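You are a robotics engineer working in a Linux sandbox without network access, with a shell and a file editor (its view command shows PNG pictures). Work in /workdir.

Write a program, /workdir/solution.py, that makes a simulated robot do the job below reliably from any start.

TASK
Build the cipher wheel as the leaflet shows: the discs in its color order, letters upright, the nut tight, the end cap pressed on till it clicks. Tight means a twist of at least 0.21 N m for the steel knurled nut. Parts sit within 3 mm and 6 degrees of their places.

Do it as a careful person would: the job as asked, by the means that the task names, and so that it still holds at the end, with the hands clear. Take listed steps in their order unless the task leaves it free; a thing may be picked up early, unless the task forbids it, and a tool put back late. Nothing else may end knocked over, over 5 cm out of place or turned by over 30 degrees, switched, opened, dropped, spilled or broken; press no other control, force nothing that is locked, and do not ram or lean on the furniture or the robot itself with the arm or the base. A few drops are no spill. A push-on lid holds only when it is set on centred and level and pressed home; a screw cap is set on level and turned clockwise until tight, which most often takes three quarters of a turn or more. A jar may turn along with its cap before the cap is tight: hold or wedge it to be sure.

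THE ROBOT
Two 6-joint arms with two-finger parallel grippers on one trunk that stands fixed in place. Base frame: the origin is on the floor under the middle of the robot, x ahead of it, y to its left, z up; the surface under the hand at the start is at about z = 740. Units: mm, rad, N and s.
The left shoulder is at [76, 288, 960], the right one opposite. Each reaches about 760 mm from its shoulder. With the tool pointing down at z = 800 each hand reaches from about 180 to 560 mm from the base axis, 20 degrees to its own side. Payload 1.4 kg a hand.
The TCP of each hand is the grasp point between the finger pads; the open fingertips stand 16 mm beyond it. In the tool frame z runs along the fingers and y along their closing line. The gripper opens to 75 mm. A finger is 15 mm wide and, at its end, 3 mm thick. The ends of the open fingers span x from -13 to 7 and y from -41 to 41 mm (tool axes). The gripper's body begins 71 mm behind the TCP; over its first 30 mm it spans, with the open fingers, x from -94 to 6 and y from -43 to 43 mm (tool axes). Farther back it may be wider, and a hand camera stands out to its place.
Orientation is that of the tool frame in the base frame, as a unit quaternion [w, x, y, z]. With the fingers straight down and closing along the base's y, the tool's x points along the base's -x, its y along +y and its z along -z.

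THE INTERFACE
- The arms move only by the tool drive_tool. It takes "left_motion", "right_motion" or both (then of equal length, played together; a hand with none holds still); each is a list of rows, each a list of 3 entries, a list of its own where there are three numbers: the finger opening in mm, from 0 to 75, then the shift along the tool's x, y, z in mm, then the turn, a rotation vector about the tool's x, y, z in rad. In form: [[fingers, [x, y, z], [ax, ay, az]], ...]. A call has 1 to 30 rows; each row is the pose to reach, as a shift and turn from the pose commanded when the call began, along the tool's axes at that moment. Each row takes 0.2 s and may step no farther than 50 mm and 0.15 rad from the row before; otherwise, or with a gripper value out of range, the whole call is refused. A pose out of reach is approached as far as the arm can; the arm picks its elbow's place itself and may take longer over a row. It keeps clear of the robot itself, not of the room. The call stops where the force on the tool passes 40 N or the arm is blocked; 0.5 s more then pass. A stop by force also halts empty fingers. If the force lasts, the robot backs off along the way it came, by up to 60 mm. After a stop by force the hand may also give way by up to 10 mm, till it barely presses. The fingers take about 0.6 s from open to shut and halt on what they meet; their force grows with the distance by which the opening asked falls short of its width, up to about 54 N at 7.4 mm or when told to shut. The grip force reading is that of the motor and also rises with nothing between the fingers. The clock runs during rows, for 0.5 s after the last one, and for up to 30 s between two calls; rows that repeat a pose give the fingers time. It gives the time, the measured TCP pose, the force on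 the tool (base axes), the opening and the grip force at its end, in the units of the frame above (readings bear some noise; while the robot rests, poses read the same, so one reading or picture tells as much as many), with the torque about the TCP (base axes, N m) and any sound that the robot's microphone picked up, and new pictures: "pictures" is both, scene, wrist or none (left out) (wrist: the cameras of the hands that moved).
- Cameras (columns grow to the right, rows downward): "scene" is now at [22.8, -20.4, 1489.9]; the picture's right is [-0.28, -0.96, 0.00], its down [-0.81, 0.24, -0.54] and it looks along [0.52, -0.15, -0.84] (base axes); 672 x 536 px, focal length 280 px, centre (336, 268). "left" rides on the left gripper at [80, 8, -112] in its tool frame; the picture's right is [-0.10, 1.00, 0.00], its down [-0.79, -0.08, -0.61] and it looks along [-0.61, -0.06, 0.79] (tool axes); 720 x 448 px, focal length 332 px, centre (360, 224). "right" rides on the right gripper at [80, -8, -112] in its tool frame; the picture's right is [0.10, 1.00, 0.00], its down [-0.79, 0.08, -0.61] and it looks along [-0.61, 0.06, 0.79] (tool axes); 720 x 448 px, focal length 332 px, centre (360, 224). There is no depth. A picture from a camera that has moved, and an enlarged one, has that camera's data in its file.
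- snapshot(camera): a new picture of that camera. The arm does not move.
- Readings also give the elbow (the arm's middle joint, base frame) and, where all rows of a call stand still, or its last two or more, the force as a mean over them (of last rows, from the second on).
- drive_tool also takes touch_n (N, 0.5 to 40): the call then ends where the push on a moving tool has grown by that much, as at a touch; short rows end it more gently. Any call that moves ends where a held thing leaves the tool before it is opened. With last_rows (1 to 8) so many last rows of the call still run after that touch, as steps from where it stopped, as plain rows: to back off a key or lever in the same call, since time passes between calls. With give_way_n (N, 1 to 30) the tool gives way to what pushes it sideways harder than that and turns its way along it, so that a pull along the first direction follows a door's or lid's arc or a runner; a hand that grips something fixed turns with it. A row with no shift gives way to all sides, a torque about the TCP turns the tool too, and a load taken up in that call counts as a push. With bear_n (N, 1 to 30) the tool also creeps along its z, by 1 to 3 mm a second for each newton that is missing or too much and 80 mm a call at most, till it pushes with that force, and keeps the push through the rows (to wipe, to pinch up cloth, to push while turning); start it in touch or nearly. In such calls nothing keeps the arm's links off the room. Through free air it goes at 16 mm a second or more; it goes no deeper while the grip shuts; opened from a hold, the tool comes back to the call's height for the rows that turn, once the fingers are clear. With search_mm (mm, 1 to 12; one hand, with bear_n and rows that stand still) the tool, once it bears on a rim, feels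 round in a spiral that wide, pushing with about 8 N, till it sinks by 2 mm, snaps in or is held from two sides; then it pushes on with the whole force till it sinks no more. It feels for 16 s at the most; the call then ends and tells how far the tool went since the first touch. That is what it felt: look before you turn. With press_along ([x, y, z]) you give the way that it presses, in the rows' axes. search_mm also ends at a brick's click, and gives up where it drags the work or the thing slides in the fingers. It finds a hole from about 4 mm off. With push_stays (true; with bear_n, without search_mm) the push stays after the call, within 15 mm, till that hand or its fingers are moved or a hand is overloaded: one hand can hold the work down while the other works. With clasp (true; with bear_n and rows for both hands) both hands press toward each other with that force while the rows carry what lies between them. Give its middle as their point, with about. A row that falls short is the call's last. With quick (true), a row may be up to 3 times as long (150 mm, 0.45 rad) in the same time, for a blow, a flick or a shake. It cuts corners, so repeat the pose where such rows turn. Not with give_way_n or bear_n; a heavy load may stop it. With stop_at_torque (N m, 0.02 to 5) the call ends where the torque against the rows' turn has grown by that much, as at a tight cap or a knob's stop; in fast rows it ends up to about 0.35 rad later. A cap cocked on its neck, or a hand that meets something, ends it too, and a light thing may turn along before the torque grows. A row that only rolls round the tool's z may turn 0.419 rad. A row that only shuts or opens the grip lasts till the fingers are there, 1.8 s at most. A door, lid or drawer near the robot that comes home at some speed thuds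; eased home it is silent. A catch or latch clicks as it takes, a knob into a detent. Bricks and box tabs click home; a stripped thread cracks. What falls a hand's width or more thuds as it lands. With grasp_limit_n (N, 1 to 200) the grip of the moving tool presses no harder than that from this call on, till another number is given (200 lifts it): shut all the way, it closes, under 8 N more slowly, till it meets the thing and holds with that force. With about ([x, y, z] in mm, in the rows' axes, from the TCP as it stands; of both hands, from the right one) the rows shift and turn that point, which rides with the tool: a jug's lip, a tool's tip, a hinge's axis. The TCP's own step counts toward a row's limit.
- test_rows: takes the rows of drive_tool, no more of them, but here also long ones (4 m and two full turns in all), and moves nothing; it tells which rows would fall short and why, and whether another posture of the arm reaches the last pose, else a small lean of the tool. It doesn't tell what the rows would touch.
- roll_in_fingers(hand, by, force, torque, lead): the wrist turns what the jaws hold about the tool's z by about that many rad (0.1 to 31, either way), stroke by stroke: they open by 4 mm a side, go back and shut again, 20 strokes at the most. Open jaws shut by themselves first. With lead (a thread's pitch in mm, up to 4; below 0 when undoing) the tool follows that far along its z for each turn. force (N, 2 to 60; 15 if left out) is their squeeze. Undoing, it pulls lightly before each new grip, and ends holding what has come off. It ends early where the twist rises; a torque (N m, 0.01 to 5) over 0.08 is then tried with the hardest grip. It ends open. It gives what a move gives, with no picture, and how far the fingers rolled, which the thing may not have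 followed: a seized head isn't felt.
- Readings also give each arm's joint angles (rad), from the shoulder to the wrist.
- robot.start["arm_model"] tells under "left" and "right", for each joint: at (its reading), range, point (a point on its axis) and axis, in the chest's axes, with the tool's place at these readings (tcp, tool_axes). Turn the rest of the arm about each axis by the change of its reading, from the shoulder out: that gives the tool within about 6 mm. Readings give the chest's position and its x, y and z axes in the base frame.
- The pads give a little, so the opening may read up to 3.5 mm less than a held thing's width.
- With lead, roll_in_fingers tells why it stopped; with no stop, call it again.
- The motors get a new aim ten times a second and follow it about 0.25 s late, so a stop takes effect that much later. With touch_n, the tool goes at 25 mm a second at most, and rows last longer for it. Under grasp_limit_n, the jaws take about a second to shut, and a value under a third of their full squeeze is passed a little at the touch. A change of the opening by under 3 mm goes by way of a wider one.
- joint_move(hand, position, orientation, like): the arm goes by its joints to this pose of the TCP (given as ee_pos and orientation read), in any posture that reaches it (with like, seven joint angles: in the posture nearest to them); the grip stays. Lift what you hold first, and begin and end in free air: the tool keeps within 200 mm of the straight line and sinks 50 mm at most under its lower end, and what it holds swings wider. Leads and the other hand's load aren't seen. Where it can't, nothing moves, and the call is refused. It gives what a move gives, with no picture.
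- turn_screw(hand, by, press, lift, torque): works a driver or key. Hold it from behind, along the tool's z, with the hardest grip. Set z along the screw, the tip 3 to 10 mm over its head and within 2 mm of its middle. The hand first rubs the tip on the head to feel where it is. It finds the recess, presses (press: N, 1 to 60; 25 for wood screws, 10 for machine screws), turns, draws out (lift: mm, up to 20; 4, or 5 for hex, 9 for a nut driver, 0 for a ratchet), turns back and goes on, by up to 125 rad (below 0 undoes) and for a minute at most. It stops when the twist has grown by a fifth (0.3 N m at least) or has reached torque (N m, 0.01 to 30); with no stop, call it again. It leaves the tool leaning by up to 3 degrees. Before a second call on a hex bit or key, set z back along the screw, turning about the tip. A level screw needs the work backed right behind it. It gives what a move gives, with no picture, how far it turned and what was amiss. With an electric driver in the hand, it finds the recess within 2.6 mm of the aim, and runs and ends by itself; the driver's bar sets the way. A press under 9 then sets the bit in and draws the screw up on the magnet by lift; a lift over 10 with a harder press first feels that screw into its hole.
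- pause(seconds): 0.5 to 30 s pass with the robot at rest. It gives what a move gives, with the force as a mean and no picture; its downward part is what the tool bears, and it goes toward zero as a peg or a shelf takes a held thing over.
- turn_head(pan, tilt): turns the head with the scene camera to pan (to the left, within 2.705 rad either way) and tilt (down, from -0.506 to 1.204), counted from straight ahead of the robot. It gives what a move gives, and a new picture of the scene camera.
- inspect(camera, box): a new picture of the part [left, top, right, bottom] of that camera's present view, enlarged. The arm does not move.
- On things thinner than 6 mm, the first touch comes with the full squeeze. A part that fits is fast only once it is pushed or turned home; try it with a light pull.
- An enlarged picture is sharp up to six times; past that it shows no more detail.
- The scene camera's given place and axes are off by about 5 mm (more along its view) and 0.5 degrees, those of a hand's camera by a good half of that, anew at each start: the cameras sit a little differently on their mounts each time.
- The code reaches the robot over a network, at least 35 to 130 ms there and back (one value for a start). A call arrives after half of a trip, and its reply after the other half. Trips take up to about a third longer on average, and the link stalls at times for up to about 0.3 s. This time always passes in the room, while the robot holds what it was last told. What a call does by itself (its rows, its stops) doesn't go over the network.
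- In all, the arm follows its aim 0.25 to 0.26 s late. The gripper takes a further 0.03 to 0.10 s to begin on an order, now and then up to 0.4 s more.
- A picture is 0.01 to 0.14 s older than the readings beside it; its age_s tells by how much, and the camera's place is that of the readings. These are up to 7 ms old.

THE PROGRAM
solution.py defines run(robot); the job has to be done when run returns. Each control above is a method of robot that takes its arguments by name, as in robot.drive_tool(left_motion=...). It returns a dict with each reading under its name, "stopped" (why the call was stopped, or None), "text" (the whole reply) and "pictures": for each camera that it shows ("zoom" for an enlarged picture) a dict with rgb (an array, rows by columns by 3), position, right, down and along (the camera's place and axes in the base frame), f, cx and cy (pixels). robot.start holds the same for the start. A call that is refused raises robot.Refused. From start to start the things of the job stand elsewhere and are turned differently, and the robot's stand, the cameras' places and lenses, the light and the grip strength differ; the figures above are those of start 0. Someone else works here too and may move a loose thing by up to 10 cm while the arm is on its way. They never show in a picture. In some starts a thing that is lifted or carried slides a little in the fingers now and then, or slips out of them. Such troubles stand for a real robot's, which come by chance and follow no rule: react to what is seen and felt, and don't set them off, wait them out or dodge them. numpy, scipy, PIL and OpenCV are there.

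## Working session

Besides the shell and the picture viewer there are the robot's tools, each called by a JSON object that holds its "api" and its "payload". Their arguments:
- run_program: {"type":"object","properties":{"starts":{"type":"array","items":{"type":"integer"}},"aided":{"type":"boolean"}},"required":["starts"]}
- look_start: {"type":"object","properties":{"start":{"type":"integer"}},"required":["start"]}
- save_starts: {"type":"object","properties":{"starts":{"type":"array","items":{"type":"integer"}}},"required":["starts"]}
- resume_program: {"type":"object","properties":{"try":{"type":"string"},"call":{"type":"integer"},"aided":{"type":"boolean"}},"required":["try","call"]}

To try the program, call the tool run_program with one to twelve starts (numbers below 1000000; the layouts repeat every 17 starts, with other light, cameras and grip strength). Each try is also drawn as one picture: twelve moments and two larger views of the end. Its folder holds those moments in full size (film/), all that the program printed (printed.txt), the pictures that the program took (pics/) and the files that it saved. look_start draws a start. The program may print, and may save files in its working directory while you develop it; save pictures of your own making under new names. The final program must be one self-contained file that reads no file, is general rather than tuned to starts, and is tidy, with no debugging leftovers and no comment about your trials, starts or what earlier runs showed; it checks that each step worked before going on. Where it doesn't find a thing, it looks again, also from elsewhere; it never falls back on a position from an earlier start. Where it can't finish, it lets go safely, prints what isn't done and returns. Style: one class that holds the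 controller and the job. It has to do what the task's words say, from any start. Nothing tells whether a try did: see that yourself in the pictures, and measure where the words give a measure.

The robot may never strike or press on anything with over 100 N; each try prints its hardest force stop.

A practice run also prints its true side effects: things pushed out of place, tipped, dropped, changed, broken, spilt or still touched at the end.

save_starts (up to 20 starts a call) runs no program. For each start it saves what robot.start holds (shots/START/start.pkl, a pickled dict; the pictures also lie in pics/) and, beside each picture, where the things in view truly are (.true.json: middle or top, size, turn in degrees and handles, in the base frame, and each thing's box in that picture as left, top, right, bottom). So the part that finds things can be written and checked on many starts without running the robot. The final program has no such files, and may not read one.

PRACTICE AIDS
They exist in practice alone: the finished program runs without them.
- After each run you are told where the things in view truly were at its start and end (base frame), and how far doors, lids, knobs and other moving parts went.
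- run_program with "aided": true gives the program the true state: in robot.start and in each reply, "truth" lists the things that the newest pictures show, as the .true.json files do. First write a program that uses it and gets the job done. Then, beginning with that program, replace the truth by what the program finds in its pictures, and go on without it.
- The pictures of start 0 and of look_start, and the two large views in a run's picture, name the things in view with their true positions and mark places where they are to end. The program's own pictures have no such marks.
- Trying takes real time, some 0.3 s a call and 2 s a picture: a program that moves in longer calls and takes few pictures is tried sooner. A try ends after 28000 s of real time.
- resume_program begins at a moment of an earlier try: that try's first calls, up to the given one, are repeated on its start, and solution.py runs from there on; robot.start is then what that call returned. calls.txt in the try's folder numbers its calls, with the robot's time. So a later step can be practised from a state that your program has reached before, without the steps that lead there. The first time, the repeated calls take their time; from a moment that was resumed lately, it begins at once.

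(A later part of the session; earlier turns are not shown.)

```bash
cd /workdir && grep -n "    def " src/e_job.py | wc -l && awk '/def right_post/{on=1} on&&/def peek/{exit} on' src/e_job.py | head -150
```

```text
94
    def right_post(self, arm):
        """Measures in free air how the held post sits in the fingers, and swivels it if it is askew."""
        for _ in range(3):
            hopeful = self.holds_well(arm) or self.swivel(arm)
            if not hopeful and self.upright_tilt(arm) < -STEEPEST:
                return
            self.travel(arm, self.airy_poses(arm, 155, [25 * DEGREE])[0])
            view, tool = self.plain_hand_view(arm)
            hide_hand(view, tool, self.gap(arm) / 2, front_only=True)
            arm.grip = arm.grasp = seen_from(tool, find_swung_post(view, tool, placed_in(tool, arm.grip)))
            if self.holds_well(arm) or not hopeful:
                return

    def carrying_pose(self, arm, target, yaw):
        """The tool pose near that yaw which has the held part upright at the target."""
        turn = yaw + math.pi / 2 - math.atan2(arm.grip.axes[1, 1], arm.grip.axes[1, 0])
        if is_angular(arm.held.solids):
            turn += wrapped(yaw_of(target) - turn, math.pi)
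        axes = turned(turn * UP) @ arm.grip.axes.T
        return pose_of(arm, frame(target.origin - axes @ arm.grip.origin, axes=axes))

    def plan_putting(self, arm, target, rise):
        """The best yaw of the tool for lowering the held part by rise to the target; None if it is out of reach."""
        now = self.pose(arm)[3]
        yaws = [now] if arm.held is self.foot else bearing_of(arm, target.origin) + TURNS
        poses = np.array([self.carrying_pose(arm, target, yaw) for yaw in yaws])
        costs = holding_costs(arm, poses, rise, arm.held.width + 12, self.obstacles()) + 0.1 * abs(poses[:, 3] - now)
        costs += np.minimum(viewing_costs(raised(poses, rise), target.origin), 20) + self.unrest(len(poses))
        if arm.held in self.posts:
            behind_discs = np.cos(poses[:, 3] - yaw_of(self.foot.place)) * np.sign(arm.held.x) > 0.6
            costs += 2 * behind_discs
        if costs.min() == np.inf:
            return None
        return SimpleNamespace(cost=costs.min(), yaw=poses[costs.argmin(), 3], target=target)

    def release(self, arm, rise):
        part, arm.held = arm.held, None
        self.set_fingers(arm, part.width + (7 if part in self.posts else 16))
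        self.move(arm, raised(self.pose(arm), rise), speed=25, look=True)

    def put_down(self, arm, targets):
        """Sets the held part down at the first of the targets that suits the arm."""
        part = arm.held
        plan = first_good(self.plan_putting(arm, target, 30) for target in targets)
        if plan is None:
            self.lay_down(arm)
            raise RuntimeError(f"the {part.name} could not be set down upright")
        target = plan.target
        self.travel(arm, raised(self.carrying_pose(arm, target, plan.yaw), 30), look=False)
        for force in (10, 14) if part is self.foot else (4, 8):
            self.feel_down(arm, self.held_place(arm).origin[2] - target.origin[2] + 14, force)
            if self.held_place(arm).origin[2] < target.origin[2] + 8:
                break
        part.adrift = False
        self.set_place(part, self.held_place(arm), part.last_place)
        self.release(arm, 62 if part is self.foot else part.rise)
        self.sight(arm, part, 12)

    def lay_down(self, arm):
        """Lowers the load, as flat as the hand can hold it, until it touches the table, and lets go."""
        upright = self.upright_tilt(arm)
        flat = upright - math.copysign(math.pi / 2, upright) if arm.held in self.posts else upright
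        tilt = np.clip(flat, -20 * DEGREE, TILTS[-1])
        overhang = np.linalg.norm(arm.grip.origin - PAD) * abs(math.cos(tilt - upright))
        pose = self.airy_poses(arm, 10, [tilt, TILTS[-1]])[0]
        self.travel(arm, raised(pose, overhang + 35), look=False)
        self.feel_down(arm, tip_height(self.pose(arm)) + 8, 6)
        self.release(arm, 62)

    def relay(self, part, site):
        """Moves a part to a free place that is handy for the foot's site."""
        arm = self.take(part, partial(self.plan_relay, part, site))
        if arm is None:
            raise RuntimeError(f"the {part.name} is out of reach")
        self.put_down(arm, self.free_places(part, arm, site))
```

```bash
cd /workdir && sed -n 700,905p runs/036_start127/log.txt | grep -v "search_table\|showing" | sed -e 's/  */ /g; s/ M \[[^]]*\]//' | cut -c1-215 | grep -v "require\|has_landed\|survey"
```

```text
203 454.2 == add first post
203 454.2 - fetch first post
203 454.2 plan right cost 18.0 tilt 30 take yaw -65
203 454.2 plan right cost 124.0 tilt 25 take yaw -65
203 454.2 plan left cost 20.8 tilt 30 take yaw -65
204 461.5 drive l 18 [ 383. -131.2 855.8] gap 29.8 F [-1.9, 1.8, -0.8] 
205 462.9 drive l 4 [ 415.3 -199.7 815.8] gap 29.8 F [1.0, -1.0, -0.1] 
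205 462.9 locate_fallen_post m 0.59 from [ 434.6 -233.2 746.7] to [ 427.3 -232.4 751.7] axis [-41.8 90.8 2.8] true [([756.0, -119.0, 747.0], 90, -149.0), ([435.0, -225.0, 747.0], 90, 26.0)] 3.4s
205 462.9 - grasp left first post
206 467.2 drive l 1 [ 405.8 -196.4 806.1] gap 29.8 F [1.9, -2.1, -0.3] 
207 469.9 drive l 8 {'touch_n': 4} [ 405.9 -197. 771.7] gap 29.8 F [0.8, -1.0, 0.5] TOUCH row 8 
207 469.9 locate brass m 0.47 q 0.70 d [ 1.5 -0.4 0.7] yaw 0.2 lean [-24.1 51.9] 0.1s
208 471.2 drive l 2 [ 407.8 -197.9 777.5] gap 12.7 F [-0.5, -0.1, -0.8] 
209 472.6 drive l 4 [ 408.3 -198.4 802.4] gap 0.0 F [-1.1, 1.1, 0.6] 
209 472.6 !! grasp the first post has slipped out of the fingers
209 472.6 == back_off
210 473.6 drive l 1 [ 408.5 -198.9 803.1] gap 8.0 F [-0.2, -0.2, 0.3] 
211 474.9 drive l 3 [ 408.8 -199.3 828.7] gap 8.0 F [-1.6, 0.7, -1.3] 
212 479.3 drive l 18 [231.1 357.5 979.2] gap 8.0 F [0.7, 1.2, 1.1] 
213 480.8 drive l 4 [156.6 441.9 952.3] gap 8.0 F [0.6, -0.7, -0.5] 
216 481.9 == add first post
216 481.9 - fetch first post
216 481.9 plan right cost 17.5 tilt 25 take yaw -65
216 481.9 plan right cost 121.4 tilt 20 take yaw -65
216 481.9 plan right cost 16.5 tilt 25 take yaw -65
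217 488.0 drive r 13 [ 411.2 -178.8 803.3] gap 29.7 F [-0.2, -0.3, -0.4] 
217 488.0 locate_fallen_post m 0.54 from [ 431.7 -230.9 746.7] to [ 434.9 -229.4 753. ] axis [-42.8 90.4 -1.2] true [([756.0, -119.0, 747.0], 90, -149.0), ([432.0, -223.0, 747.0], 90, 26.0)] 3.4s
217 488.0 - grasp right first post
218 492.3 drive r 1 [ 413.7 -178.3 793.4] gap 29.7 F [-1.5, -0.8, -0.5] 
219 494.7 drive r 8 {'touch_n': 4} [ 414.4 -178.5 758.8] gap 29.7 F [-0.7, 0.5, 0.6] TOUCH row 8 
219 494.7 locate brass m 0.52 q 0.69 d [-1.2 1.3 0.4] yaw 0.1 lean [-24.7 51.7] 0.1s
220 496.1 drive r 2 [ 412.5 -176.4 761.7] gap 12.6 F [0.2, 0.1, 0.9] 
221 497.5 drive r 4 [ 413.3 -177.4 790. ] gap 12.6 F [-0.2, -0.1, -1.2] 
221 497.5 - right_post right
221 497.5 - swivel right
222 500.8 drive r 18 [ 338.3 -229.4 830.5] gap 0.0 F [0.5, 0.0, 0.2] stopped in row 9 (right hand): the held thing left the tool; the commanded pose is now the measured one 
222 500.8 !! swivel the first post has slipped out of the fingers
222 500.8 == back_off
223 502.7 drive r 1 [ 339.2 -229.7 830.6] gap 8.3 F [-0.5, -0.6, 0.1] 
224 503.9 drive r 3 [ 339.3 -229.1 855.1] gap 8.3 F [-0.3, 0.5, -0.2] 
225 506.7 drive r 10 [ 156.8 -437.9 950.3] gap 8.3 F [0.7, 0.2, 0.4] 
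228 507.8 == add first post
228 507.8 - fetch first post
228 507.8 plan right cost 21.8 tilt 20 take yaw -47
228 507.8 plan right cost 124.1 tilt 20 take yaw -47
228 507.8 plan right cost 23.5 tilt 25 take yaw -47
229 514.0 drive r 14 [ 363. -200. 805.1] gap 30.2 F [-0.4, 0.2, -0.2] 
229 514.0 locate_fallen_post m 0.57 from [ 396. -242.9 746.6] to [ 406.5 -250.1 742.7] axis [-69.1 72.2 -3.3] true [([756.0, -119.0, 747.0], 90, -149.0), ([396.0, -236.0, 747.0], 90, -136.0)] 3.1s
229 514.0 - grasp right first post
230 518.2 drive r 2 [ 374.9 -207. 787.4] gap 30.2 F [-1.3, -0.6, 0.4] 
231 520.5 drive r 9 {'touch_n': 4} [ 376.9 -206.4 759.5] gap 30.2 F [0.1, 0.5, 1.0] TOUCH row 8 
231 520.5 locate brass m 0.57 q 0.70 d [-8. 5.1 0.1] yaw -0.5 lean [-39.2 41.8] 0.1s
232 522.1 drive r 2 [ 367.8 -201. 761.7] gap 13.1 F [0.6, 0.2, 0.5] 
233 523.6 drive r 4 [ 366.5 -201.5 789.6] gap 13.1 F [0.6, 0.3, -1.8] 
233 523.6 - right_post right
233 523.6 - swivel right
234 528.7 drive r 18 [ 320.9 -226.1 824.4] gap 13.0 F [-0.8, -1.5, -0.9] 
235 531.5 drive r 11 [ 403.7 -171.4 862.3] gap 13.0 F [1.1, 2.2, -1.7] 
236 533.7 drive r 10 {'touch_n': 4} [ 405. -170.4 837. ] gap 13.0 F [0.2, -1.5, -0.6] TOUCH row 8 
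237 535.0 drive r 3 [ 405.1 -170.8 837. ] gap 13.6 F [1.1, -0.1, 1.4] 
238 539.2 drive r 18 [ 413.3 -181.9 838. ] gap 13.7 F [0.9, 0.6, 3.5] 
239 541.3 drive r 7 [ 411.9 -183. 833.7] gap 13.7 F [-1.9, -0.1, 3.3] 
240 542.6 drive r 1 [ 412. -183.2 833.7] gap 13.1 F [-0.2, -0.1, 5.9] 
241 543.8 drive r 3 [ 411.6 -182.1 855.6] gap 13.1 F [0.3, -0.1, -1.7] 
241 543.8 hangs at 9.8520432191218 tool tilt 14.376059487098704 [([756.0, -119.0, 747.0], 90, -149.0), ([412.0, -181.0, 814.0], 170, 41.0)]
242 548.6 drive r 18 [ 483.8 -236. 907.8] gap 13.1 F [-1.3, 0.5, -2.4] 
243 549.7 drive r 2 [ 488.6 -239.2 908.3] gap 13.1 F [-0.4, 0.7, -1.0] 
243 549.7 find_swung_post len 86 edges 0.71 alpha 6.1 5.8s
243 549.7 hangs at 6.13365983559791 tool tilt 24.737005184402584 [([756.0, -119.0, 747.0], 90, -149.0), ([496.0, -237.0, 865.0], 161, -70.0)]
243 549.7 put yaw (-60, 5.2)
243 549.7 - peek right first post
244 559.1 drive r 13 [466.4 -74.9 875.8] gap 13.2 F [1.9, 0.7, -0.8] 
244 559.1 fit_held_post q 0.56 d [2.5 0.1 0.8] rot [-0.1 1.2 0. ] 0.0s
244 559.1 locate_foot m 0.52 e 0.71 q 0.76 d [ 4.9 -2.7 -2.3] yaw -0.5 lean [-1. 0.8] 0.6s
244 559.1 OVER est [ 2.1 3.7 34.8] true [ 1.8 2.1 37. ] tilt 180 ERR [ 1.1 0.1 -2.2]
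244 559.1 - line_up right first post
245 561.0 drive r 3 [460.7 -74.7 864. ] gap 13.2 F [0.9, 0.2, -0.8] 
245 561.0 fit_held_post q 0.61 d [0.3 0.7 1.2] rot [-0.3 -0.1 0. ] 0.0s
245 561.0 locate_foot m 0.54 e 0.74 q 0.79 d [-0.8 1.7 0.1] yaw 0.2 lean [0. 0.] 0.2s
245 561.0 OVER est [-0.9 -2.3 22.6] true [-2.2 -0.9 25. ] tilt 178 ERR [ 1.1 -0.5 -2.4]
246 562.2 drive r 2 [460.7 -73. 864.2] gap 13.2 F [-1.0, -0.3, -0.8] 
246 562.2 fit_held_post q 0.54 d [-0.1 0.5 1.1] rot [-0.2 -0.3 0. ] 0.0s
246 562.2 locate_foot m 0.56 e 0.72 q 0.80 d [-0.2 0.1 -0.5] yaw 0.1 lean [-0. 0.] 0.1s
246 562.2 OVER est [-0.4 -1.1 23.4] true [-2.2 1.1 26. ] tilt 178 ERR [ 1.4 -1.1 -2.6]
247 563.5 drive r 2 [461.3 -71.5 864. ] gap 13.2 F [-1.8, -0.7, -0.7] 
247 563.5 fit_held_post q 0.54 d [-0.3 0.4 1.1] rot [-0.1 -0.5 0. ] 0.0s
247 563.5 locate_foot m 0.56 e 0.72 q 0.79 d [-0. -0.1 0. ] yaw 0.0 lean [-0. 0.] 0.2s
247 563.5 OVER est [ 0.3 0.5 23.3] true [-1.2 2.1 26. ] tilt 178 ERR [ 1.1 -0.5 -2.7]
247 563.5 - lower_in right first post
248 565.6 drive r 5 {'touch_n': 5} [462.3 -73.1 845. ] gap 13.2 F [0.0, 0.4, -1.1] TOUCH row 5 
248 565.6 - release right
249 566.6 drive r 1 [460.2 -73.9 843. ] gap 20.5 F [1.7, 1.0, 0.1] 
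250 568.0 drive r 4 [461.7 -71. 883.7] gap 20.5 F [-0.5, 0.3, -0.5] 
250 568.0 - confirm_seated first post right
250 568.0 locate_foot m 0.46 e 0.64 q 0.72 d [ 0.4 -1.1 -0.1] yaw -0.0 lean [-0.2 0.3] 0.6s
250 568.0 == add second post
250 568.0 - fetch second post
250 568.0 plan right cost 5.6 tilt 30 take yaw 18
251 572.9 drive r 17 [ 610.5 -158.6 895.6] gap 30.1 F [-3.6, -0.7, -1.4] 
251 572.9 locate grey m 0.16 q 0.26 d [ 5.7 6.8 -5.3] yaw -0.7 lean [-0.1 -0.2] 0.1s
251 572.9 locate grey m 0.16 q 0.28 d [ 3.4 1.6 -4.3] yaw 0.1 lean [-0.1 -0.4] 0.1s
251 572.9 locate grey m 0.11 q 0.25 d [-1.9 -6.4 2.3] yaw 0.1 lean [ 0.3 -0.3] 0.1s
251 572.9 !! sight the post holder is not where it was seen
251 572.9 == back_off
252 574.2 drive r 1 [ 610.6 -158.5 895.8] gap 38.0 F [0.2, -0.8, 0.1] 
253 575.4 drive r 3 [ 612. -159.1 919.4] gap 38.0 F [-3.3, -1.0, -0.7] 
254 579.4 drive r 15 [ 158. -441. 949.8] gap 38.0 F [-0.2, 0.9, -0.4] 
```

```bash
cd /workdir && ls runs/036_start127/pics | grep png | awk -F_ '$1>=130 && $1<=150' | tr '\n' ' '; cat tools/raw.py; grep -n "POST\|PIN" src/a_head.py
```

```text
130_right.png 133_right.png 135_right.png 136_right.png 137_right.png 138_right.png 142_right.png 143_right.png 145_right.png 148_right.png 149_right.png 150_right.png """raw.py RUN n... : the raw pictures of these calls, with the true posts drawn as ends."""
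exec(open('/workdir/tools/dbg.py').read())
d='/workdir/runs/'+sys.argv[1]; log=load(d)
files=sorted(f for f in glob.glob(d+'/pics/*.png') if not f.split('/')[-1].startswith('000'))
m={}
for n,nm,r,k in log[1:]:
    if nm in('turn_head','inspect','snapshot') or k.get('pictures')=='wrist': m[n]=files.pop(0)
ims=[]
for a in sys.argv[2:]:
    im=cv2.resize(cv2.imread(m[int(a)]),(640,398),interpolation=cv2.INTER_AREA); cv2.putText(im,a,(5,20),0,.7,(0,255,255),2); ims.append(im)
while len(ims)%3: ims.append(ims[0]*0)
cv2.imwrite('/workdir/view/p1.png',np.vstack([np.hstack(ims[i:i+3]) for i in range(0,len(ims),3)]))
49:PLATE_TOP, AXLE_TOP, DISC_HEIGHT, TENON, POST_SPAN, HOLDER_SPAN = 16.6, 140.5, 12.0, 9.6, 40.0, 24.0
50:PLATE = Solid(0, PLATE_TOP, (60, 40), "green", holes=((-POST_SPAN, 4), (POST_SPAN, 4)))
53:BRIDGE = Solid(0, 10, (52, 12), "maple", holes=((-POST_SPAN, 4.3), (0, 4.3), (POST_SPAN, 4.3)))
56:POST = (Solid(TENON, 95.6, (6.8,), "brass"), Solid(0, TENON, (3.9,), None, bevel=(3.0, 0.0)),
59:SET_POST = (POST[0], POST[2]._replace(colour=None))
60:POST_MIDDLE = 52.6 * UP
65:POST_SEAT, BRIDGE_SEAT, THREAD_BOTTOM, NUT_SEAT, THREAD_TOP, CAP_SEAT = 7.0, 103.4, 110.4, 113.4, 120.5, 131.0
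```

```bash
cd /workdir && python3 tools/raw.py 036_start127 136 138 146 251
```

```text
(no output)
```

View /workdir/view/p1.png

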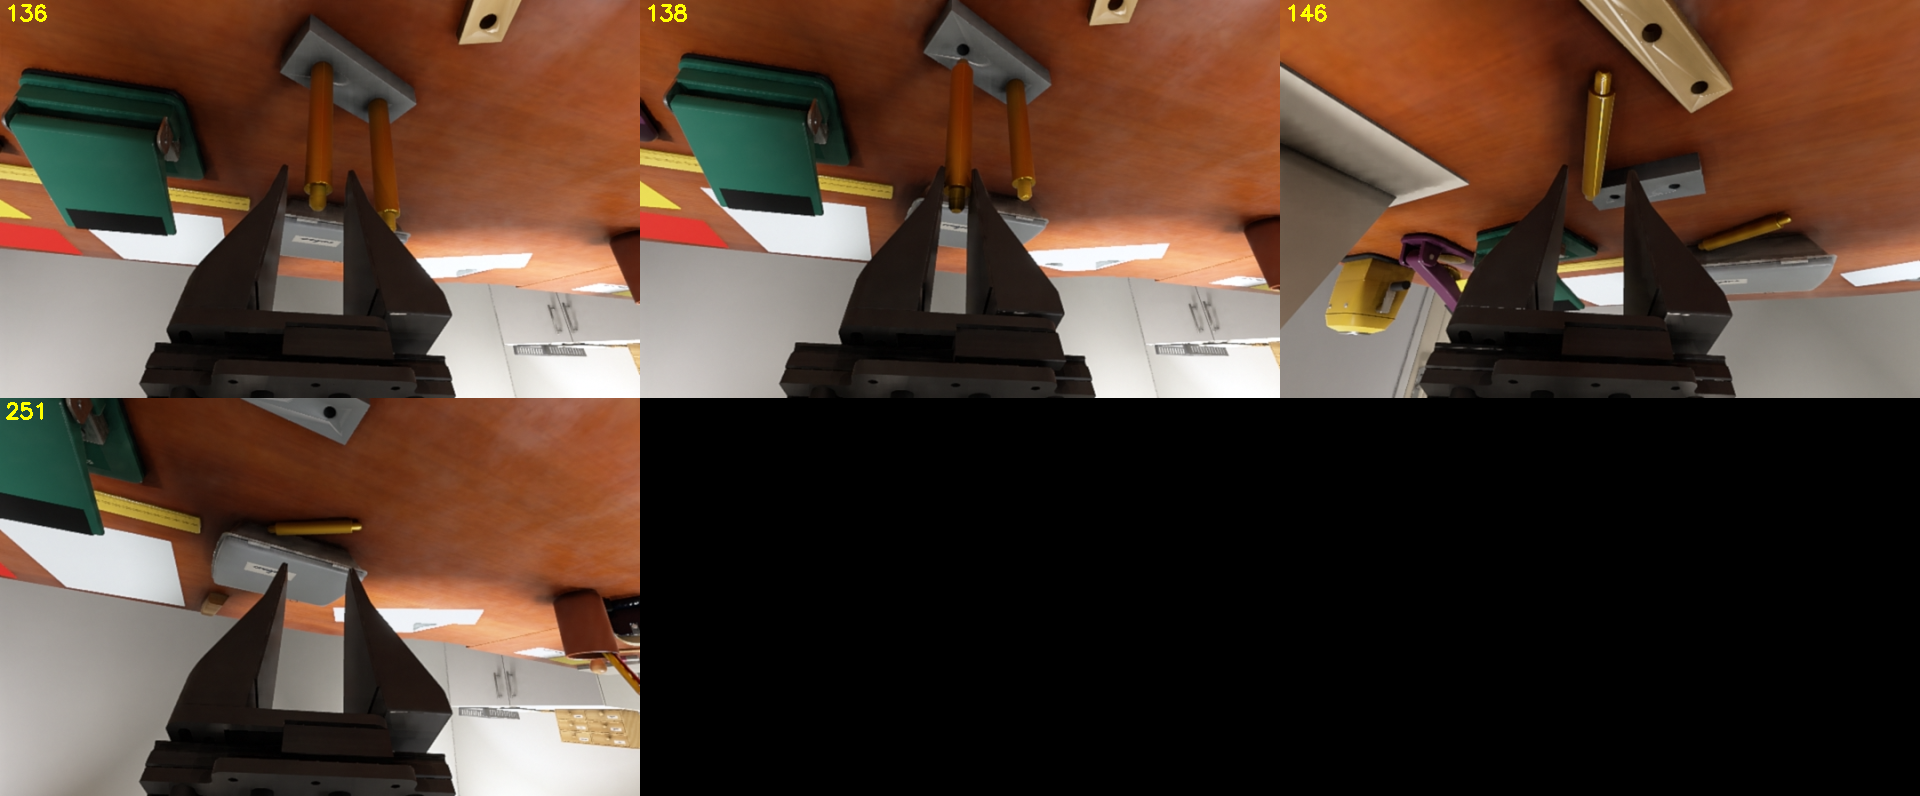

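```bash
cd /workdir && sed -n 40,100p src/a_head.py; grep -n "    def " src/e_job.py | awk -F'def ' '{printf "%s%s ", $1, $2}' | sed -e 's/(self[^)]*)://g; s/:    /:/g'
```

```text
    "gold": (41, 11, 0.45, 1.0, 0.15, 1.0),
    "grey": (0, 180, 0.0, 0.32, 0.12, 0.75),
}

# An upright cylinder (size: radius) or box (size: half length, half width), centred at x on the
# part's long axis. Holes in its top are (x, radius); bevel rounds its (lower, upper) rim; bands are
# the colours of its side, from the bottom up.
Solid = namedtuple("Solid", "low high size colour x holes bevel bands", defaults=(0.0, (), (0.0, 0.0), ()))

PLATE_TOP, AXLE_TOP, DISC_HEIGHT, TENON, POST_SPAN, HOLDER_SPAN = 16.6, 140.5, 12.0, 9.6, 40.0, 24.0
PLATE = Solid(0, PLATE_TOP, (60, 40), "green", holes=((-POST_SPAN, 4), (POST_SPAN, 4)))
HOLDER = Solid(0, 16, (45, 17), "grey", holes=((-HOLDER_SPAN, 4), (HOLDER_SPAN, 4)))
DISC = Solid(0, DISC_HEIGHT, (24,), None, holes=((0, 4.3),), bevel=(1.0, 1.0))
BRIDGE = Solid(0, 10, (52, 12), "maple", holes=((-POST_SPAN, 4.3), (0, 4.3), (POST_SPAN, 4.3)))
NUT = Solid(3.4, 14, (14.4,), "steel", holes=((0, 4.4),))
CAP = Solid(0, 20, (7.7,), "white", bevel=(0.0, 6.8))
POST = (Solid(TENON, 95.6, (6.8,), "brass"), Solid(0, TENON, (3.9,), None, bevel=(3.0, 0.0)),
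        Solid(95.6, 106.3, (3.9,), "gold", bevel=(0.0, 3.0)))
# What shows of a post that stands in a hole.
SET_POST = (POST[0], POST[2]._replace(colour=None))
POST_MIDDLE = 52.6 * UP
# The leaflet stands like a tent: its printed leaf, how that leans, and how far the prop reaches behind the ridge.
LEAF, LEAF_SLOPE, LEAF_PROP = Solid(-1, 0, (153, 210), "white"), 60 * DEGREE, 42.0

# Heights above the foot's underside.
POST_SEAT, BRIDGE_SEAT, THREAD_BOTTOM, NUT_SEAT, THREAD_TOP, CAP_SEAT = 7.0, 103.4, 110.4, 113.4, 120.5, 131.0
# The axle would meet the palm if a disc were carried lower; from here it slides down.
DISC_RELEASE = 66.0
# The nut is let go just above the thread: in a firm grip, it would jolt the foot as it takes.
NUT_RELEASE = THREAD_TOP + 6
# A part arrives this far above where it goes in.
HOVER = 18.0
# A part that leans more than this is grasped across its slope.
ASLANT = 0.2
# The tool's greatest tilt while a post in the fingers stands on the table.
STEEPEST = 62 * DEGREE
NUT_LEAD = 1.25
# In N m: the twist that counts as tight, and what the wrist's friction adds to its reading.
NUT_TWIST, WRIST_FRICTION = 0.21, 0.07

# Points of the tool: the middle of the pads near their ends, the ends' corners, and corners of the open hand.
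PAD = np.array([-2.0, 0.0, 10.0])
FINGERTIPS = np.array([[6.0, 0.0, 16.0], [-8.0, 0.0, 16.0]])
HAND = np.array([(x, sign * y, z) for sign in (-1, 1) for x, y, z in (
    (7, 42, 16), (-13, 42, 16), (7, 50, -14), (-28, 50, -14), (7, 62, -28), (-60, 64, -28), (-94, 64, -66),
    (112, 32, -98), (112, 32, -140))], float)
# The hand camera's place, and the angle between the fingers and its line of sight to their ends.
CAMERA, CAMERA_SLANT = np.array([80.0, 0.0, -112.0]), 32 * DEGREE
# The front and the top of the robot's stand.
STAND_FRONT, STAND_TOP = 166.0, 856.0
45:__init__ 68:update_models 74:loose_things 80:arm_with 83:nearer_arm 86:slot_place 89:place_of 92:seat_of 95:obstacles 103:in_the_open 107:table_spots 110:likely 121:set_place 131:tool 136:pose 139:gap 142:held_place 145:drive 160:move 181:travel 187:go_round 192:park 205:feel_down 211:set_fingers 216:survey 245:look_over_table 259:update_clutter 266:zoom 277:hand_view 295:plain_hand_view 304:sight 312:    convinces(place, least): 332:glance 339:note 349:viewpoint 361:look_at 367:require 386:hide_lookalikes 392:candidates 402:is_taken 410:shows_seated 417:confirm_seated 431:measure_errors 448:calibrate 462:is_directed 466:holds 478:unrest 482:plan_transfer(self, part, target, rise, tilts=(-1, 1)): 501:plan_relay 505:plan_assembly 511:free_places 527:plan_site 556:take 570:grasp_pose 576:check_grip 580:close_in 587:    height(): 605:grasp 623:upright_tilt 628:holds_by_top 631:holds_well 634:airy_poses 652:swivel 677:right_post 690:carrying_pose 698:plan_putting 712:release 717:put_down 735:lay_down 746:relay 753:peek 765:line_up 782:lower_in 792:sighting_error 805:insert 819:press_cap 828:get_ready 846:fetch 872:has_landed_well 879:add 891:order_posts 905:choose_top 907:    cost(place): 914:stroke_poses 917:plan_strokes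 936:turn_about_axle 942:open_round_nut 948:tighten 980:twist_tight 999:back_off 1009:empty_hands 1016:withdraw 1021:attempt 1037:build 
```

```bash
cd /workdir && grep -n "holder" src/e_job.py | cut -c1-170
```

```text
51:        self.holder = make_thing("post holder", [])
69:        self.holder.solids = holder_solids([post.slot for post in self.posts if post.slot])
76:        things = [self.foot, self.holder, self.bridge, *self.discs, self.nut, self.cap]
87:        return frame(to_world(self.holder.place, [slot, 0, HOLDER.high - TENON]), axes=self.holder.place.axes)
285:            view.screens = [(thing.solids, thing.place) for thing in (self.foot, self.holder) if thing.place]
390:                paint_solids(view.clear, view, other.solids[other in (self.foot, self.holder):], other.place, 0, 6)
397:        if part in self.posts and self.holder.place:
404:        others = [self.seat_of(post, 0) if post in self.built else self.holder.place and self.place_of(post)
542:            if thing is self.holder:
563:            self.sight(plan.arm, self.holder if part.slot else part, 18)
584:        landmark = self.holder if part.slot else part
853:                self.require(self.holder if part.slot else part)
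894:        arm = self.nearer_arm(self.holder.place.origin)
```

```bash
cd /workdir && sed -n '45,130p;216,430p' src/e_job.py
```

```text
    def __init__(self, robot):
        self.robot, self.state, self.random = robot, robot.start, np.random.default_rng(0)
        self.arms = [SimpleNamespace(name=name, side=side, lean=np.eye(3), shift=np.zeros(3), camera=None,
                                     opening=75.0, held=None, grip=None, grasp=None, parked=False)
                     for name, side in SIDE.items()]
        self.foot = make_thing("foot", foot_solids(), 7.8, 50, 85, rise=20)
        self.holder = make_thing("post holder", [])
        self.discs = [make_thing(f"{colour} disc", [DISC._replace(colour=colour)], 47, 66, 2.5, seat,
                                 lowest=max(seat, DISC_RELEASE))
                      for colour, seat in zip(DISC_ORDER, PLATE_TOP + DISC_HEIGHT * np.arange(len(DISC_ORDER)))]
        self.posts = [make_thing(f"{name} post", list(POST), 13, 30, 83, POST_SEAT, entry=PLATE_TOP, tilt=31 * DEGREE,
                                 slot=sign * HOLDER_SPAN, x=sign * POST_SPAN)
                      for name, sign in (("first", 1), ("second", -1))]
        self.bridge = make_thing("bridge", [BRIDGE], 23, 45, 2, BRIDGE_SEAT, offsets=spread(40, 20), plain=0.55)
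        self.nut = make_thing("nut", [NUT], 28, 52, 3, THREAD_TOP, lowest=NUT_RELEASE)
        self.cap = make_thing("end cap", [CAP], 14.4, 40, 5, CAP_SEAT)
        self.built, self.nut_height, self.heard, self.setbacks = [], THREAD_TOP, "", 0
        self.scene, self.table, self.clutter = None, None, np.zeros((0, 3))
        self.surveyed, self.calibrated = False, False
        self.update_models()

    # ---- the map

    def update_models(self):
        self.holder.solids = holder_solids([post.slot for post in self.posts if post.slot])
        self.foot.solids = foot_solids([disc.solids[0].colour for disc in self.discs if disc in self.built],
                                       [post.x for post in self.posts if post in self.built], self.bridge in self.built,
                                       self.nut_height if self.nut in self.built else None, self.cap in self.built)

    def loose_things(self):
        """The things that are on the table by themselves, the larger ones first."""
        things = [self.foot, self.holder, self.bridge, *self.discs, self.nut, self.cap]
        things += [post for post in self.posts if post.adrift]
        return [thing for thing in things if thing not in self.built and not self.arm_with(thing)]

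    def arm_with(self, part):
        return next((arm for arm in self.arms if arm.held is part), None)

    def nearer_arm(self, point):
        return min(self.arms, key=lambda arm: radius_of(arm, point))

    def slot_place(self, slot):
        return frame(to_world(self.holder.place, [slot, 0, HOLDER.high - TENON]), axes=self.holder.place.axes)

    def place_of(self, part):
        return self.slot_place(part.slot) if part.slot else part.place

    def seat_of(self, part, height):
        return frame(to_world(self.foot.place, [part.x, 0, height]), axes=self.foot.place.axes)

    def obstacles(self, without=None):
        points = np.vstack([self.clutter] + [to_world(thing.place, surface_points(thing.solids))
                                             for thing in self.loose_things() if thing.place])
        if without is None or self.place_of(without) is None:
            return points
        local = to_local(self.place_of(without), points)
        return points[np.all([solid_distance(solid, local) > 1 for solid in without.solids], axis=0)]

    def in_the_open(self, points):
        """Those points that are not behind the leaflet: it may hide things, and its drawings look like the parts."""
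        return points[pixels_at(self.scene.behind_leaflet, project(self.scene, points)) == 0]

    def table_spots(self, spacing):
        return self.in_the_open(grid(np.arange(260, 560, spacing), np.arange(-340, 440, spacing), [TABLE]))

    def likely(self, origins, thing):
        """Those origins at which the thing would not overlap another one; for a dropped part, those near its trail."""
        origins = self.in_the_open(origins)
        if thing.adrift:
            return origins[cKDTree(thing.trail[:, :2]).query(origins[:, :2])[0] < 70 + 60 * self.setbacks]
        for other in self.loose_things():
            if other is not thing and other.place and not other.adrift:
                distance = solid_distance(other.solids[0], to_local(other.place, origins))
                origins = origins[distance > thing.solids[0].size[-1] - 8]
        return origins

    def set_place(self, thing, seen, earlier):
        if not thing.adrift:
            thing.place = standing(seen, earlier)
        elif thing in self.posts and seen.axes[:, 2] @ (earlier or seen).axes[:, 2] < -0.5:
            thing.place = end_for_end(seen)
        else:
            thing.place = seen if is_angular(thing.solids) else sloping(seen)

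    # ---- moving

    def survey(self):
        """Finds the loose things and the clutter around them with the head camera."""
        for arm in self.arms:
            self.park(arm)
        self.look_over_table(0.0 if self.table is None or self.foot.place else self.random.uniform(-0.3, 0.3))
        origins = grid(np.arange(180, 720, 3), spread(540, 3), [TABLE])
        origins = origins[depth_inside(self.table, origins) > -20]
        views = [self.zoom(origins[abs(origins[:, 1] - y) < 150]) for y in (260, -170)]
        # What the robot's stand half hides would not stand out among the rest, so that strip is searched by itself.
        in_strip = past_stand(self.scene.origin, origins) < 15
        searches = list(product(views, (origins[in_strip], origins[~in_strip])))
        earlier = [(thing, thing.place) for thing in self.loose_things()]
        for thing, _ in earlier:
            thing.place = None
        for thing, place in earlier:
            found = [seen for view, area in searches
                     for seen in search_table(view, thing.solids, self.likely(area, thing))]
            if place:
                found.append(SimpleNamespace(origin=place.origin, axes=place.axes, match=PLAIN))
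            for seen in found:
                doubts = sum(np.linalg.norm((seen.origin - miss)[:2]) < 20 for miss in thing.misses)
                seen.match *= 0.6 ** (doubts + bool(place and np.linalg.norm(seen.origin - place.origin) > 130))
            best = max(found, key=lambda seen: seen.match, default=None)
            if best and best.match > SURE:
                self.set_place(thing, best, place)
                for view in views:
                    paint_solids(view.clear, view, thing.solids[thing is self.foot:], best, 0, 1)
        self.update_clutter()

    def look_over_table(self, pan):
        """Takes the head's picture and marks what is accounted for in it: bare table, the leaflet and the arms."""
        self.state = self.robot.turn_head(pan=pan, tilt=1.08)
        self.scene = scene = make_view(self.state["pictures"]["scene"])
        scene.known, scene.leaflet = table_mask(scene), leaflet_points(scene)
        self.table = table_outline(scene, scene.known)
        scene.behind_leaflet = np.zeros_like(scene.known)
        if len(scene.leaflet):
            paint_hull(scene.behind_leaflet, scene, scene.leaflet, 1, 4)
        scene.known |= scene.behind_leaflet
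        for arm in self.arms:
            joints = [joint + circle(0, 0, 70) for joint in (shoulder_of(arm), self.state[arm.name + "_elbow"])]
            paint_hull(scene.known, scene, np.vstack([*joints, to_world(self.tool(arm), HAND)]), 1, 4)

    def update_clutter(self):
        """All that the head sees on the table, other than the known things, is clutter to be kept clear of."""
        for thing in self.loose_things():
            if thing.place:
                paint_solids(self.scene.known, self.scene, thing.solids, thing.place, 1, 3)
        self.clutter = np.vstack([self.scene.leaflet, clutter_points(self.scene, self.scene.known, self.table)])

    def zoom(self, points, factor=3.2):
        """An enlarged picture of that stretch of the table; the dark floor would spoil its exposure."""
        size, pixels = np.array(self.scene.clear.shape[::-1]), project(self.scene, points)
        half = size / factor / 2
        middle = np.clip([pixels[:, 0].mean(), pixels[:, 1].max() + 6 - half[1]], half, size - half)
        box = [int(value) for value in np.r_[middle - half, middle + half]]
        view = make_view(self.robot.inspect(camera="scene", box=box)["pictures"]["zoom"])
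        ground = on_level(view, grid(*map(np.arange, view.clear.shape))[:, ::-1], TABLE)
        view.clear &= depth_inside(self.table[-1:], ground).reshape(view.clear.shape) > 0
        return view

    def hand_view(self, arm, doubt=0.7):
        """The hand camera's picture, set right for the arm's errors, with the hand and its load marked as hidden.

        It also measures how the load sits in the fingers.
        """
        view, tool = self.plain_hand_view(arm)
        if arm.held:
            hide_hand(view, tool, self.gap(arm) / 2, front_only=True)
            view.screens = [(thing.solids, thing.place) for thing in (self.foot, self.holder) if thing.place]
            fit = fit_held_post if arm.held in self.posts else fit_held
            seen = fit(view, tool, arm.held.solids, placed_in(tool, arm.grasp), doubt)
            arm.grip, view.screens = seen_from(tool, seen), []
            if seen.slid:
                arm.grasp = arm.grip
            paint_solids(view.clear, view, arm.held.solids, seen, 0, 2)
        hide_hand(view, tool, self.gap(arm) / 2)
        return view

    def plain_hand_view(self, arm):
        pictures = self.state["pictures"]
        if arm.name not in pictures:
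            pictures.update(self.robot.snapshot(camera=arm.name)["pictures"])
        view, tool = make_view(pictures[arm.name]), self.tool(arm)
        if arm.camera:
            vars(view).update(vars(placed_in(tool, arm.camera)))
        return view, tool

    def sight(self, arm, thing, reach, lean=None):
        """Measures a thing with the hand camera, looking wider if it has been moved. Returns the view."""
        view = self.hand_view(arm)
        lean = lean or (1.5 if thing is self.foot else 0.7) * DEGREE
        rise = max(4, min(10, 0.4 * thing.solids[0].size[0])) if reach > 10 else 4
        find = partial(locate_foot if thing is self.foot else locate, rise=rise, lean=lean)
        find = locate_fallen if thing.adrift else find

        def convinces(place, least):
            return place.match > least or thing is self.foot and place.quality > 0.6

        seen = find(view, thing.solids, thing.place, reach)
        if not convinces(seen, thing.plain):
            middle = to_world(thing.place, thing.solids[0].high / 2 * UP)[:2]
            origins = self.likely(grid(middle[0] + spread(135, 3), middle[1] + spread(135, 3), [TABLE]), thing)
            self.hide_lookalikes(view, thing)
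            for start in search_table(view, thing.solids, origins, 2):
                elsewhere = find(view, thing.solids, start if thing.adrift else standing(start, thing.place), 6)
                if elsewhere.match > seen.match and convinces(elsewhere, PLAIN):
                    seen = elsewhere
        if not convinces(seen, SURE) or self.is_taken(thing, seen):
            thing.misses.append(thing.place.origin)
            raise RuntimeError(f"the {thing.name} is not where it was seen")
        thing.adrift &= thing in self.posts or lean_of(seen) > 0.1 or seen.origin[2] > TABLE + 6
        self.note(arm, view, thing, seen, turned(np.cross(seen.axes[:, 2], UP)) if thing is self.foot else np.eye(3))
        thing.misses.clear()
        return view

    def glance(self, arm, thing, rise):
        """Measures a thing once more from close by, unless it is hidden or in deep shade there."""
        view = self.hand_view(arm)
        seen = locate(view, thing.solids, thing.place, 5, rise, (2 if thing.adrift else 0.7) * DEGREE)
        if seen.match > PLAIN:
            self.note(arm, view, thing, seen, np.eye(3))

    def note(self, arm, view, thing, seen, turn):
        """Enters a sighting in the map. A thing on the table also corrects the arm's height, and its lean by turn."""
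        pivot = self.tool(arm).origin
        height = height_of(thing.solids, seen) if thing.adrift else (pivot + turn @ (seen.origin - pivot))[2] - TABLE
        if height < 7 or not thing.adrift:
            for place in (view, seen):
                place.origin, place.axes = pivot + turn @ (place.origin - pivot) - height * UP, turn @ place.axes
            arm.lean, arm.shift = turn @ arm.lean, arm.shift - height * UP
        self.set_place(thing, seen, thing.place)

    def viewpoint(self, arm, point, unrest=0.0):
        """A pose from which the hand camera sees the point; unrest varies the choice."""
        poses = holding_poses(point + 160 * UP, bearing_of(arm, point) + spread(60, 10) * DEGREE, TILTS[TILTS >= 0])
        poses[:, :2] -= (50 + 200 * poses[:, 4:5]) * np.c_[np.cos(poses[:, 3]), np.sin(poses[:, 3])]
        shifts = np.pad(np.vstack([np.zeros(3), circle(0, 30, 70, np.arange(6) * math.pi / 3)]), ((0, 0), (0, 3)))
        plans = []
        for shift in shifts:
            costs = holding_costs(arm, poses + shift, -15, 85, self.obstacles()) + 4 * shift.any()
            costs += np.minimum(viewing_costs(poses + shift, point), 20) + unrest * self.random.random(len(costs))
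            plans.append(SimpleNamespace(cost=costs.min(), pose=poses[costs.argmin()] + shift))
        return min(plans, key=lambda plan: plan.cost).pose

    def look_at(self, point, unrest=0.0):
        """Takes the nearer hand's camera to where it sees the point, and returns that arm."""
        arm = self.nearer_arm(point)
        self.travel(arm, self.viewpoint(arm, point, unrest), None if arm.held else 75)
        return arm

    def require(self, thing):
        """Searches the table with the hand cameras for a thing that the head has not found."""
        if thing.place:
            return
        points = grid([300, 460], [-200, 0, 200, 360], [TABLE])
        if thing.last_place:
            points = points[np.argsort(np.linalg.norm(points - thing.last_place.origin, axis=1))]
        if thing.adrift:
            points = np.vstack([thing.trail[[len(thing.trail) // 2, -1, 0]] * [1, 1, 0] + TABLE * UP, points])
        for look, point in enumerate(self.likely(points, thing) if self.calibrated else ()):
            view = self.hand_view(self.look_at(point, look + self.setbacks))
            origins = self.likely(grid(point[0] + spread(170, 3), point[1] + spread(170, 3), [TABLE]), thing)
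            best = max(self.candidates(view, thing, origins), key=lambda seen: seen.match, default=None)
            if best and best.match > 2 * SURE:
                self.set_place(thing, best, None)
                self.update_clutter()
                return
        raise RuntimeError(f"the {thing.name} is not to be seen")

    def hide_lookalikes(self, view, thing):
        """Much else looks like a dropped post, so what is known is left out when one is looked for."""
        for other in self.loose_things() if thing in self.posts else ():
            if other.place and other is not thing:
                paint_solids(view.clear, view, other.solids[other in (self.foot, self.holder):], other.place, 0, 6)

    def candidates(self, view, part, origins):
        if not part.adrift:
            return search_table(view, part.solids, origins)
        self.hide_lookalikes(view, part)
        starts = sorted(search_table(view, part.solids, origins), key=lambda seen: -seen.match)[:2]
        if part in self.posts and self.holder.place:
            starts.append(self.slot_place(part.last_slot))
        found = [locate_fallen(view, part.solids, start, 10) for start in starts]
        return [seen for seen in found if not self.is_taken(part, seen)]

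    def is_taken(self, thing, place):
        """Whether the place is that of the axle or of another post, and so not the dropped thing's."""
        others = [self.seat_of(post, 0) if post in self.built else self.holder.place and self.place_of(post)
                  for post in self.posts if post is not thing]
        middle = to_world(place, thing.solids[0].high / 2 * UP)
        return thing.adrift and any(np.hypot(*(middle - other.origin)[:2]) < 17
                                    for other in filter(None, [self.foot.place, *others]))

    def shows_seated(self, arm, part, reach):
        """Discs have to be told apart by colour; for the other parts, the outline counts most."""
        view, solids = self.sight(arm, self.foot, reach), moved(part.solids, part.seat, part.x)
        colour = shown_colour(view, solids[-1], self.foot.place)
        view.screens = [(self.foot.solids, self.foot.place)]
        return showing(view, solids, self.foot.place) * (colour if part in self.discs else 0.7 + 0.3 * colour) > SEATED

    def confirm_seated(self, part, arm=None):
        """Looks, from several sides if need be, whether the part is in its place on the foot, and notes it if so."""
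        self.built.append(part)
        self.update_models()
        seated, middle = False, self.foot.place.origin + 60 * UP
        try:
            seated = arm and self.shows_seated(arm, part, 8) or any(
                self.shows_seated(self.look_at(middle, unrest), part, 14) for unrest in (3, 6))
        finally:
            if not seated:
                self.built.remove(part)
                self.update_models()
        return seated
```

```bash
cd /workdir && sed -n '556,676p;828,912p;999,1075p' src/e_job.py
```

```text
    def take(self, part, planner):
        """Grasps and lifts the part as the planner says, planning anew if it lies elsewhere. Returns the arm."""
        for _ in range(4):
            plan = planner()
            if plan is None:
                return None
            self.travel(plan.arm, raised(plan.take, part.rise), part.opening)
            self.sight(plan.arm, self.holder if part.slot else part, 18)
            change = self.grasp_pose(part, plan) - plan.take
            if np.linalg.norm(change[:3]) < 15 and abs(change[3]) < 0.2:
                self.grasp(plan.arm, part, plan)
                return plan.arm
        raise RuntimeError(f"the {part.name} does not stay in its place")

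    def grasp_pose(self, part, plan):
        place, yaw = self.place_of(part), plan.take[3]
        if self.is_directed(part, place):
            yaw += wrapped(yaw_of(place) - yaw, math.pi)
        return gripping_poses(part, place, [yaw], [plan.take[4]], plan.offset)[0]

    def check_grip(self, arm, part):
        if abs(self.gap(arm) - part.width) > 2.5:
            raise RuntimeError(f"the fingers have not closed on the {part.name}")

    def close_in(self, arm, part, plan):
        """Lowers the open fingers round the part and shuts them. For a low part they first feel for the table."""
        above = min(max(solid.high for solid in part.solids) - part.tip + 8, part.rise)
        self.move(arm, raised(self.grasp_pose(part, plan), above))
        landmark = self.holder if part.slot else part
        low = tip_height(self.grasp_pose(part, plan)) < 5.5

        def height():
            return tip_height(self.pose(arm)) if low else (self.pose(arm) - self.grasp_pose(part, plan))[2]

        for force in (4, 8):
            touched = self.feel_down(arm, height() + 8 * low, force, look=True) and low
            if height() > 6:
                self.glance(arm, landmark, 10)
            if height() < 6:
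                break
        else:
            part.balks.append(plan.take)
            raise RuntimeError(f"the fingers do not get down beside the {part.name}")
        if touched:
            arm.shift = arm.shift - height() * UP
        self.glance(arm, landmark, 0.5 if touched else 3)
        goal = np.r_[raised(self.grasp_pose(part, plan), low)[:4], self.pose(arm)[4:]]
        self.move(arm, goal, then=0, grasp_limit_n=200)

    def grasp(self, arm, part, plan):
        """Grasps the part, lifts it and measures how it sits in the fingers."""
        self.close_in(arm, part, plan)
        part.last_place, part.last_slot = self.place_of(part), part.slot or part.last_slot
        if not part.adrift:
            part.trail = part.last_place.origin[None]
        part.place, part.slot, part.adrift, part.balks = None, None, part is not self.foot, []
        self.update_models()
        self.check_grip(arm, part)
        grip = seen_from(self.tool(arm), part.last_place)
        squared = turned(np.cross(grip.axes[:, 2], unit(grip.axes[:, 2] * [1, 0, 1])))
        arm.held = part
        arm.grip = arm.grasp = frame(grip.origin * [1, 0, 1], axes=squared @ grip.axes)
        self.move(arm, raised(self.pose(arm), 42 if part is self.foot else 28), speed=15, look=True)
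        if part is not self.foot and lean_of(part.last_place) < 1:
            self.hand_view(arm, 1.6)
            arm.grasp = arm.grip

    def upright_tilt(self, arm):
        """The tool's tilt at which its load is upright."""
        x, _, z = -arm.grip.axes[:, 2]
        return math.atan2(x, z)

    def holds_by_top(self, arm):
        return np.linalg.norm(arm.grip.origin - PAD) > arm.held.tip - 10

    def holds_well(self, arm):
        return -16 * DEGREE < self.upright_tilt(arm) < arm.held.tilt + 8 * DEGREE and self.holds_by_top(arm)

    def airy_poses(self, arm, height, tilts):
        """Tool poses, one for each tilt, that have the pads at that height above a free spot of the table."""
        spots, obstacles = self.table_spots(30) + height * UP, self.obstacles()
        room = np.minimum(cKDTree(obstacles[:, :2]).query(spots[:, :2])[0], depth_inside(self.table, spots))
        drawbacks = 20 * shortfall(room, 110) + np.linalg.norm(spots - self.tool(arm).origin, axis=1) / 300
        drawbacks += surplus(abs(radius_of(arm, spots) - 370), 90) / 10
        plans = []
        for k in np.argsort(drawbacks)[:16]:
            poses = holding_poses(spots[k], bearing_of(arm, spots[k]) + TURNS, tilts)
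            poses[:, :3] = spots[k] - axes_of(poses) @ PAD
            costs = holding_costs(arm, poses, 25, arm.held.width, obstacles, tilt_counts=False)
            costs = costs.reshape(len(tilts), -1).max(0) + drawbacks[k]
            plans.append(SimpleNamespace(cost=costs.min(), poses=poses[costs.argmin()::len(TURNS)]))
        best = min(plans, key=lambda plan: plan.cost)
        if best.cost == np.inf:
            raise RuntimeError(f"there is no room to handle the {arm.held.name}")
        return best.poses

    def swivel(self, arm):
        """Stands the held post on the table and, with a light grip, turns the tool about the pads to a handy tilt.

        Tells whether the post is so held that it can be stood up.
        """
        if abs(self.upright_tilt(arm)) > STEEPEST + 8 * DEGREE or not self.holds_by_top(arm):
            return False
        tilts = np.linspace(np.clip(self.upright_tilt(arm), -STEEPEST, STEEPEST), 15 * DEGREE, 5)
        poses = self.airy_poses(arm, np.linalg.norm(arm.grip.origin - PAD), tilts)
        self.travel(arm, raised(poses[0], 25), look=False)
        self.feel_down(arm, 50, 4)
        end, offset = self.held_place(arm).origin, self.pose(arm) - poses[0]
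        if end[2] < TABLE - 18:
            return False
        self.drive(arm, [(0, np.zeros(3), np.zeros(3))] * 3, grasp_limit_n=1)
        try:
            self.move(arm, *[raised(pose + offset, -4 - k) for k, pose in enumerate(poses)], speed=20)
        finally:
            self.set_fingers(arm, 0, grasp_limit_n=200)
        x, _, z = to_local(self.tool(arm), end) - PAD
        swing = turned([0, math.atan2(x, z) - self.upright_tilt(arm), 0])
        arm.grip = frame(PAD + swing @ (arm.grip.origin - PAD), axes=swing @ arm.grip.axes)
        self.move(arm, raised(self.pose(arm), 25), speed=15)
        return True

    def get_ready(self):
        """Calibrates both hands and sets the foot where they reach it."""
        self.require(self.foot)
        self.empty_hands()
        if not self.calibrated:
            self.calibrate()
        for thing in self.loose_things():
            self.require(thing)
        site, in_the_way = self.plan_site()
        for part in in_the_way:
            self.relay(part, site)
        if np.linalg.norm(site.origin - self.foot.place.origin) > 10:
            foot = self.foot
            arm = self.take(foot, lambda: self.plan_transfer(foot, frame(site.origin, axes=foot.place.axes), 62))
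            if arm is None:
                raise RuntimeError("the foot is out of reach")
            self.put_down(arm, [frame(site.origin, axes=foot.last_place.axes)])

    def fetch(self, part):
        """Returns the arm that holds the part, and its plan for setting it on the foot."""
        for _ in range(3):
            arm = self.arm_with(part)
            doubtful = arm is not None
            if not arm:
                self.empty_hands()
                self.require(self.holder if part.slot else part)
                if part in self.posts and not any(post in self.built for post in self.posts):
                    self.order_posts()
                if part in self.posts and not part.slot and lean_of(part.place) > 1:
                    self.choose_top(part)
                arm = self.take(part, lambda: self.plan_assembly(part))
            if not arm:
                if part in self.posts:
                    break
                self.relay(part, self.foot.place)
                continue
            if part in self.posts and (doubtful or not self.holds_well(arm)):
                self.right_post(arm)
            plan = self.holds_well(arm) and self.plan_putting(arm, self.seat_of(part, part.lowest), part.fall)
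            if plan:
                return arm, plan
            self.empty_hands()
        raise RuntimeError(f"no hand brings the {part.name} to the foot")

    def has_landed_well(self, part):
        """Looks whether a part that has left the fingers above its seat has gone on."""
        if not part.adrift or self.arm_with(part) or part is self.cap and "snap" not in self.heard:
            return False
        passed = np.linalg.norm((part.trail - self.seat_of(part, 0).origin)[:, :2], axis=1).min() < 30
        return passed and self.confirm_seated(part)

    def add(self, part):
        self.require(self.foot)
        if self.has_landed_well(part):
            return
        (arm, plan), self.heard = self.fetch(part), ""
        self.insert(arm, part, plan)
        if part is self.cap:
            self.press_cap(arm)
        self.release(arm, max(40, part.fall - 6))
        if not self.confirm_seated(part, arm):
            raise RuntimeError(f"the {part.name} is not seen in its place")

    def order_posts(self):
        """The first post is the one that is easier to take, and goes into the farther hole."""
        first, second = self.posts
        arm = self.nearer_arm(self.holder.place.origin)
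        if radius_of(arm, self.seat_of(first, 0).origin) < radius_of(arm, self.seat_of(second, 0).origin):
            first.x, second.x = second.x, first.x
        if first.slot and second.slot:
            costs = {}
            for _ in range(2):
                first.slot, second.slot = second.slot, first.slot
                plan = self.plan_assembly(first)
                costs[first.slot] = plan.cost if plan else np.inf
            first.slot, second.slot = sorted(costs, key=costs.get)

    def choose_top(self, post):
        """A post's ends are alike. Of a lying one, the end that is easier to grasp counts as its top."""
        def cost(place):
            post.place = place
            plan = self.plan_assembly(post)
            return plan.cost if plan else np.inf

        post.place = min([post.place, end_for_end(post.place)], key=cost)
    def back_off(self):
        """Opens the empty hands a little and lifts the hands clear of what they were working on."""
        for arm in self.arms:
            if arm.held is self.foot:
                self.put_down(arm, [self.foot.last_place])
            elif not arm.parked:
                if not arm.held:
                    self.set_fingers(arm, min(75, max(arm.opening, self.gap(arm) + 8)))
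                self.move(arm, raised(self.pose(arm), 25), speed=15)

    def empty_hands(self):
        for arm in self.arms:
            if arm.held and arm.held not in self.posts and self.foot.place:
                self.put_down(arm, self.free_places(arm.held, arm, self.foot.place))
            elif arm.held:
                self.lay_down(arm)

    def withdraw(self):
        self.empty_hands()
        for arm in self.arms:
            self.park(arm)

    def attempt(self, title, action, tries):
        """Tries the action, with a fresh look at the table after each setback, and tells whether it is done."""
        for self.setbacks in range(tries):
            try:
                if not self.surveyed:
                    if self.table is not None:
                        self.back_off()
                    self.survey()
                    self.surveyed = True
                action()
                return True
            except (RuntimeError, self.robot.Refused) as trouble:
                print(f"Trying to {title}: {trouble}.")
                self.surveyed = False
        return False

    def build(self):
        steps = [("set the foot within reach", self.get_ready)]
        steps += [(f"put on the {part.name}", partial(self.add, part))
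                  for part in (*self.discs, *self.posts, self.bridge, self.nut)]
        steps += [("tighten the nut", self.tighten), ("press on the end cap", partial(self.add, self.cap))]
        while steps and self.attempt(*steps[0], TRIES):
            steps.pop(0)
        self.attempt("take the hands away", self.withdraw, 2)
        print("Not done: " + "; ".join(title for title, _ in steps) + "." if steps else "The cipher wheel is built.")


def run(robot):
    CipherWheelBuilder(robot).build()
```

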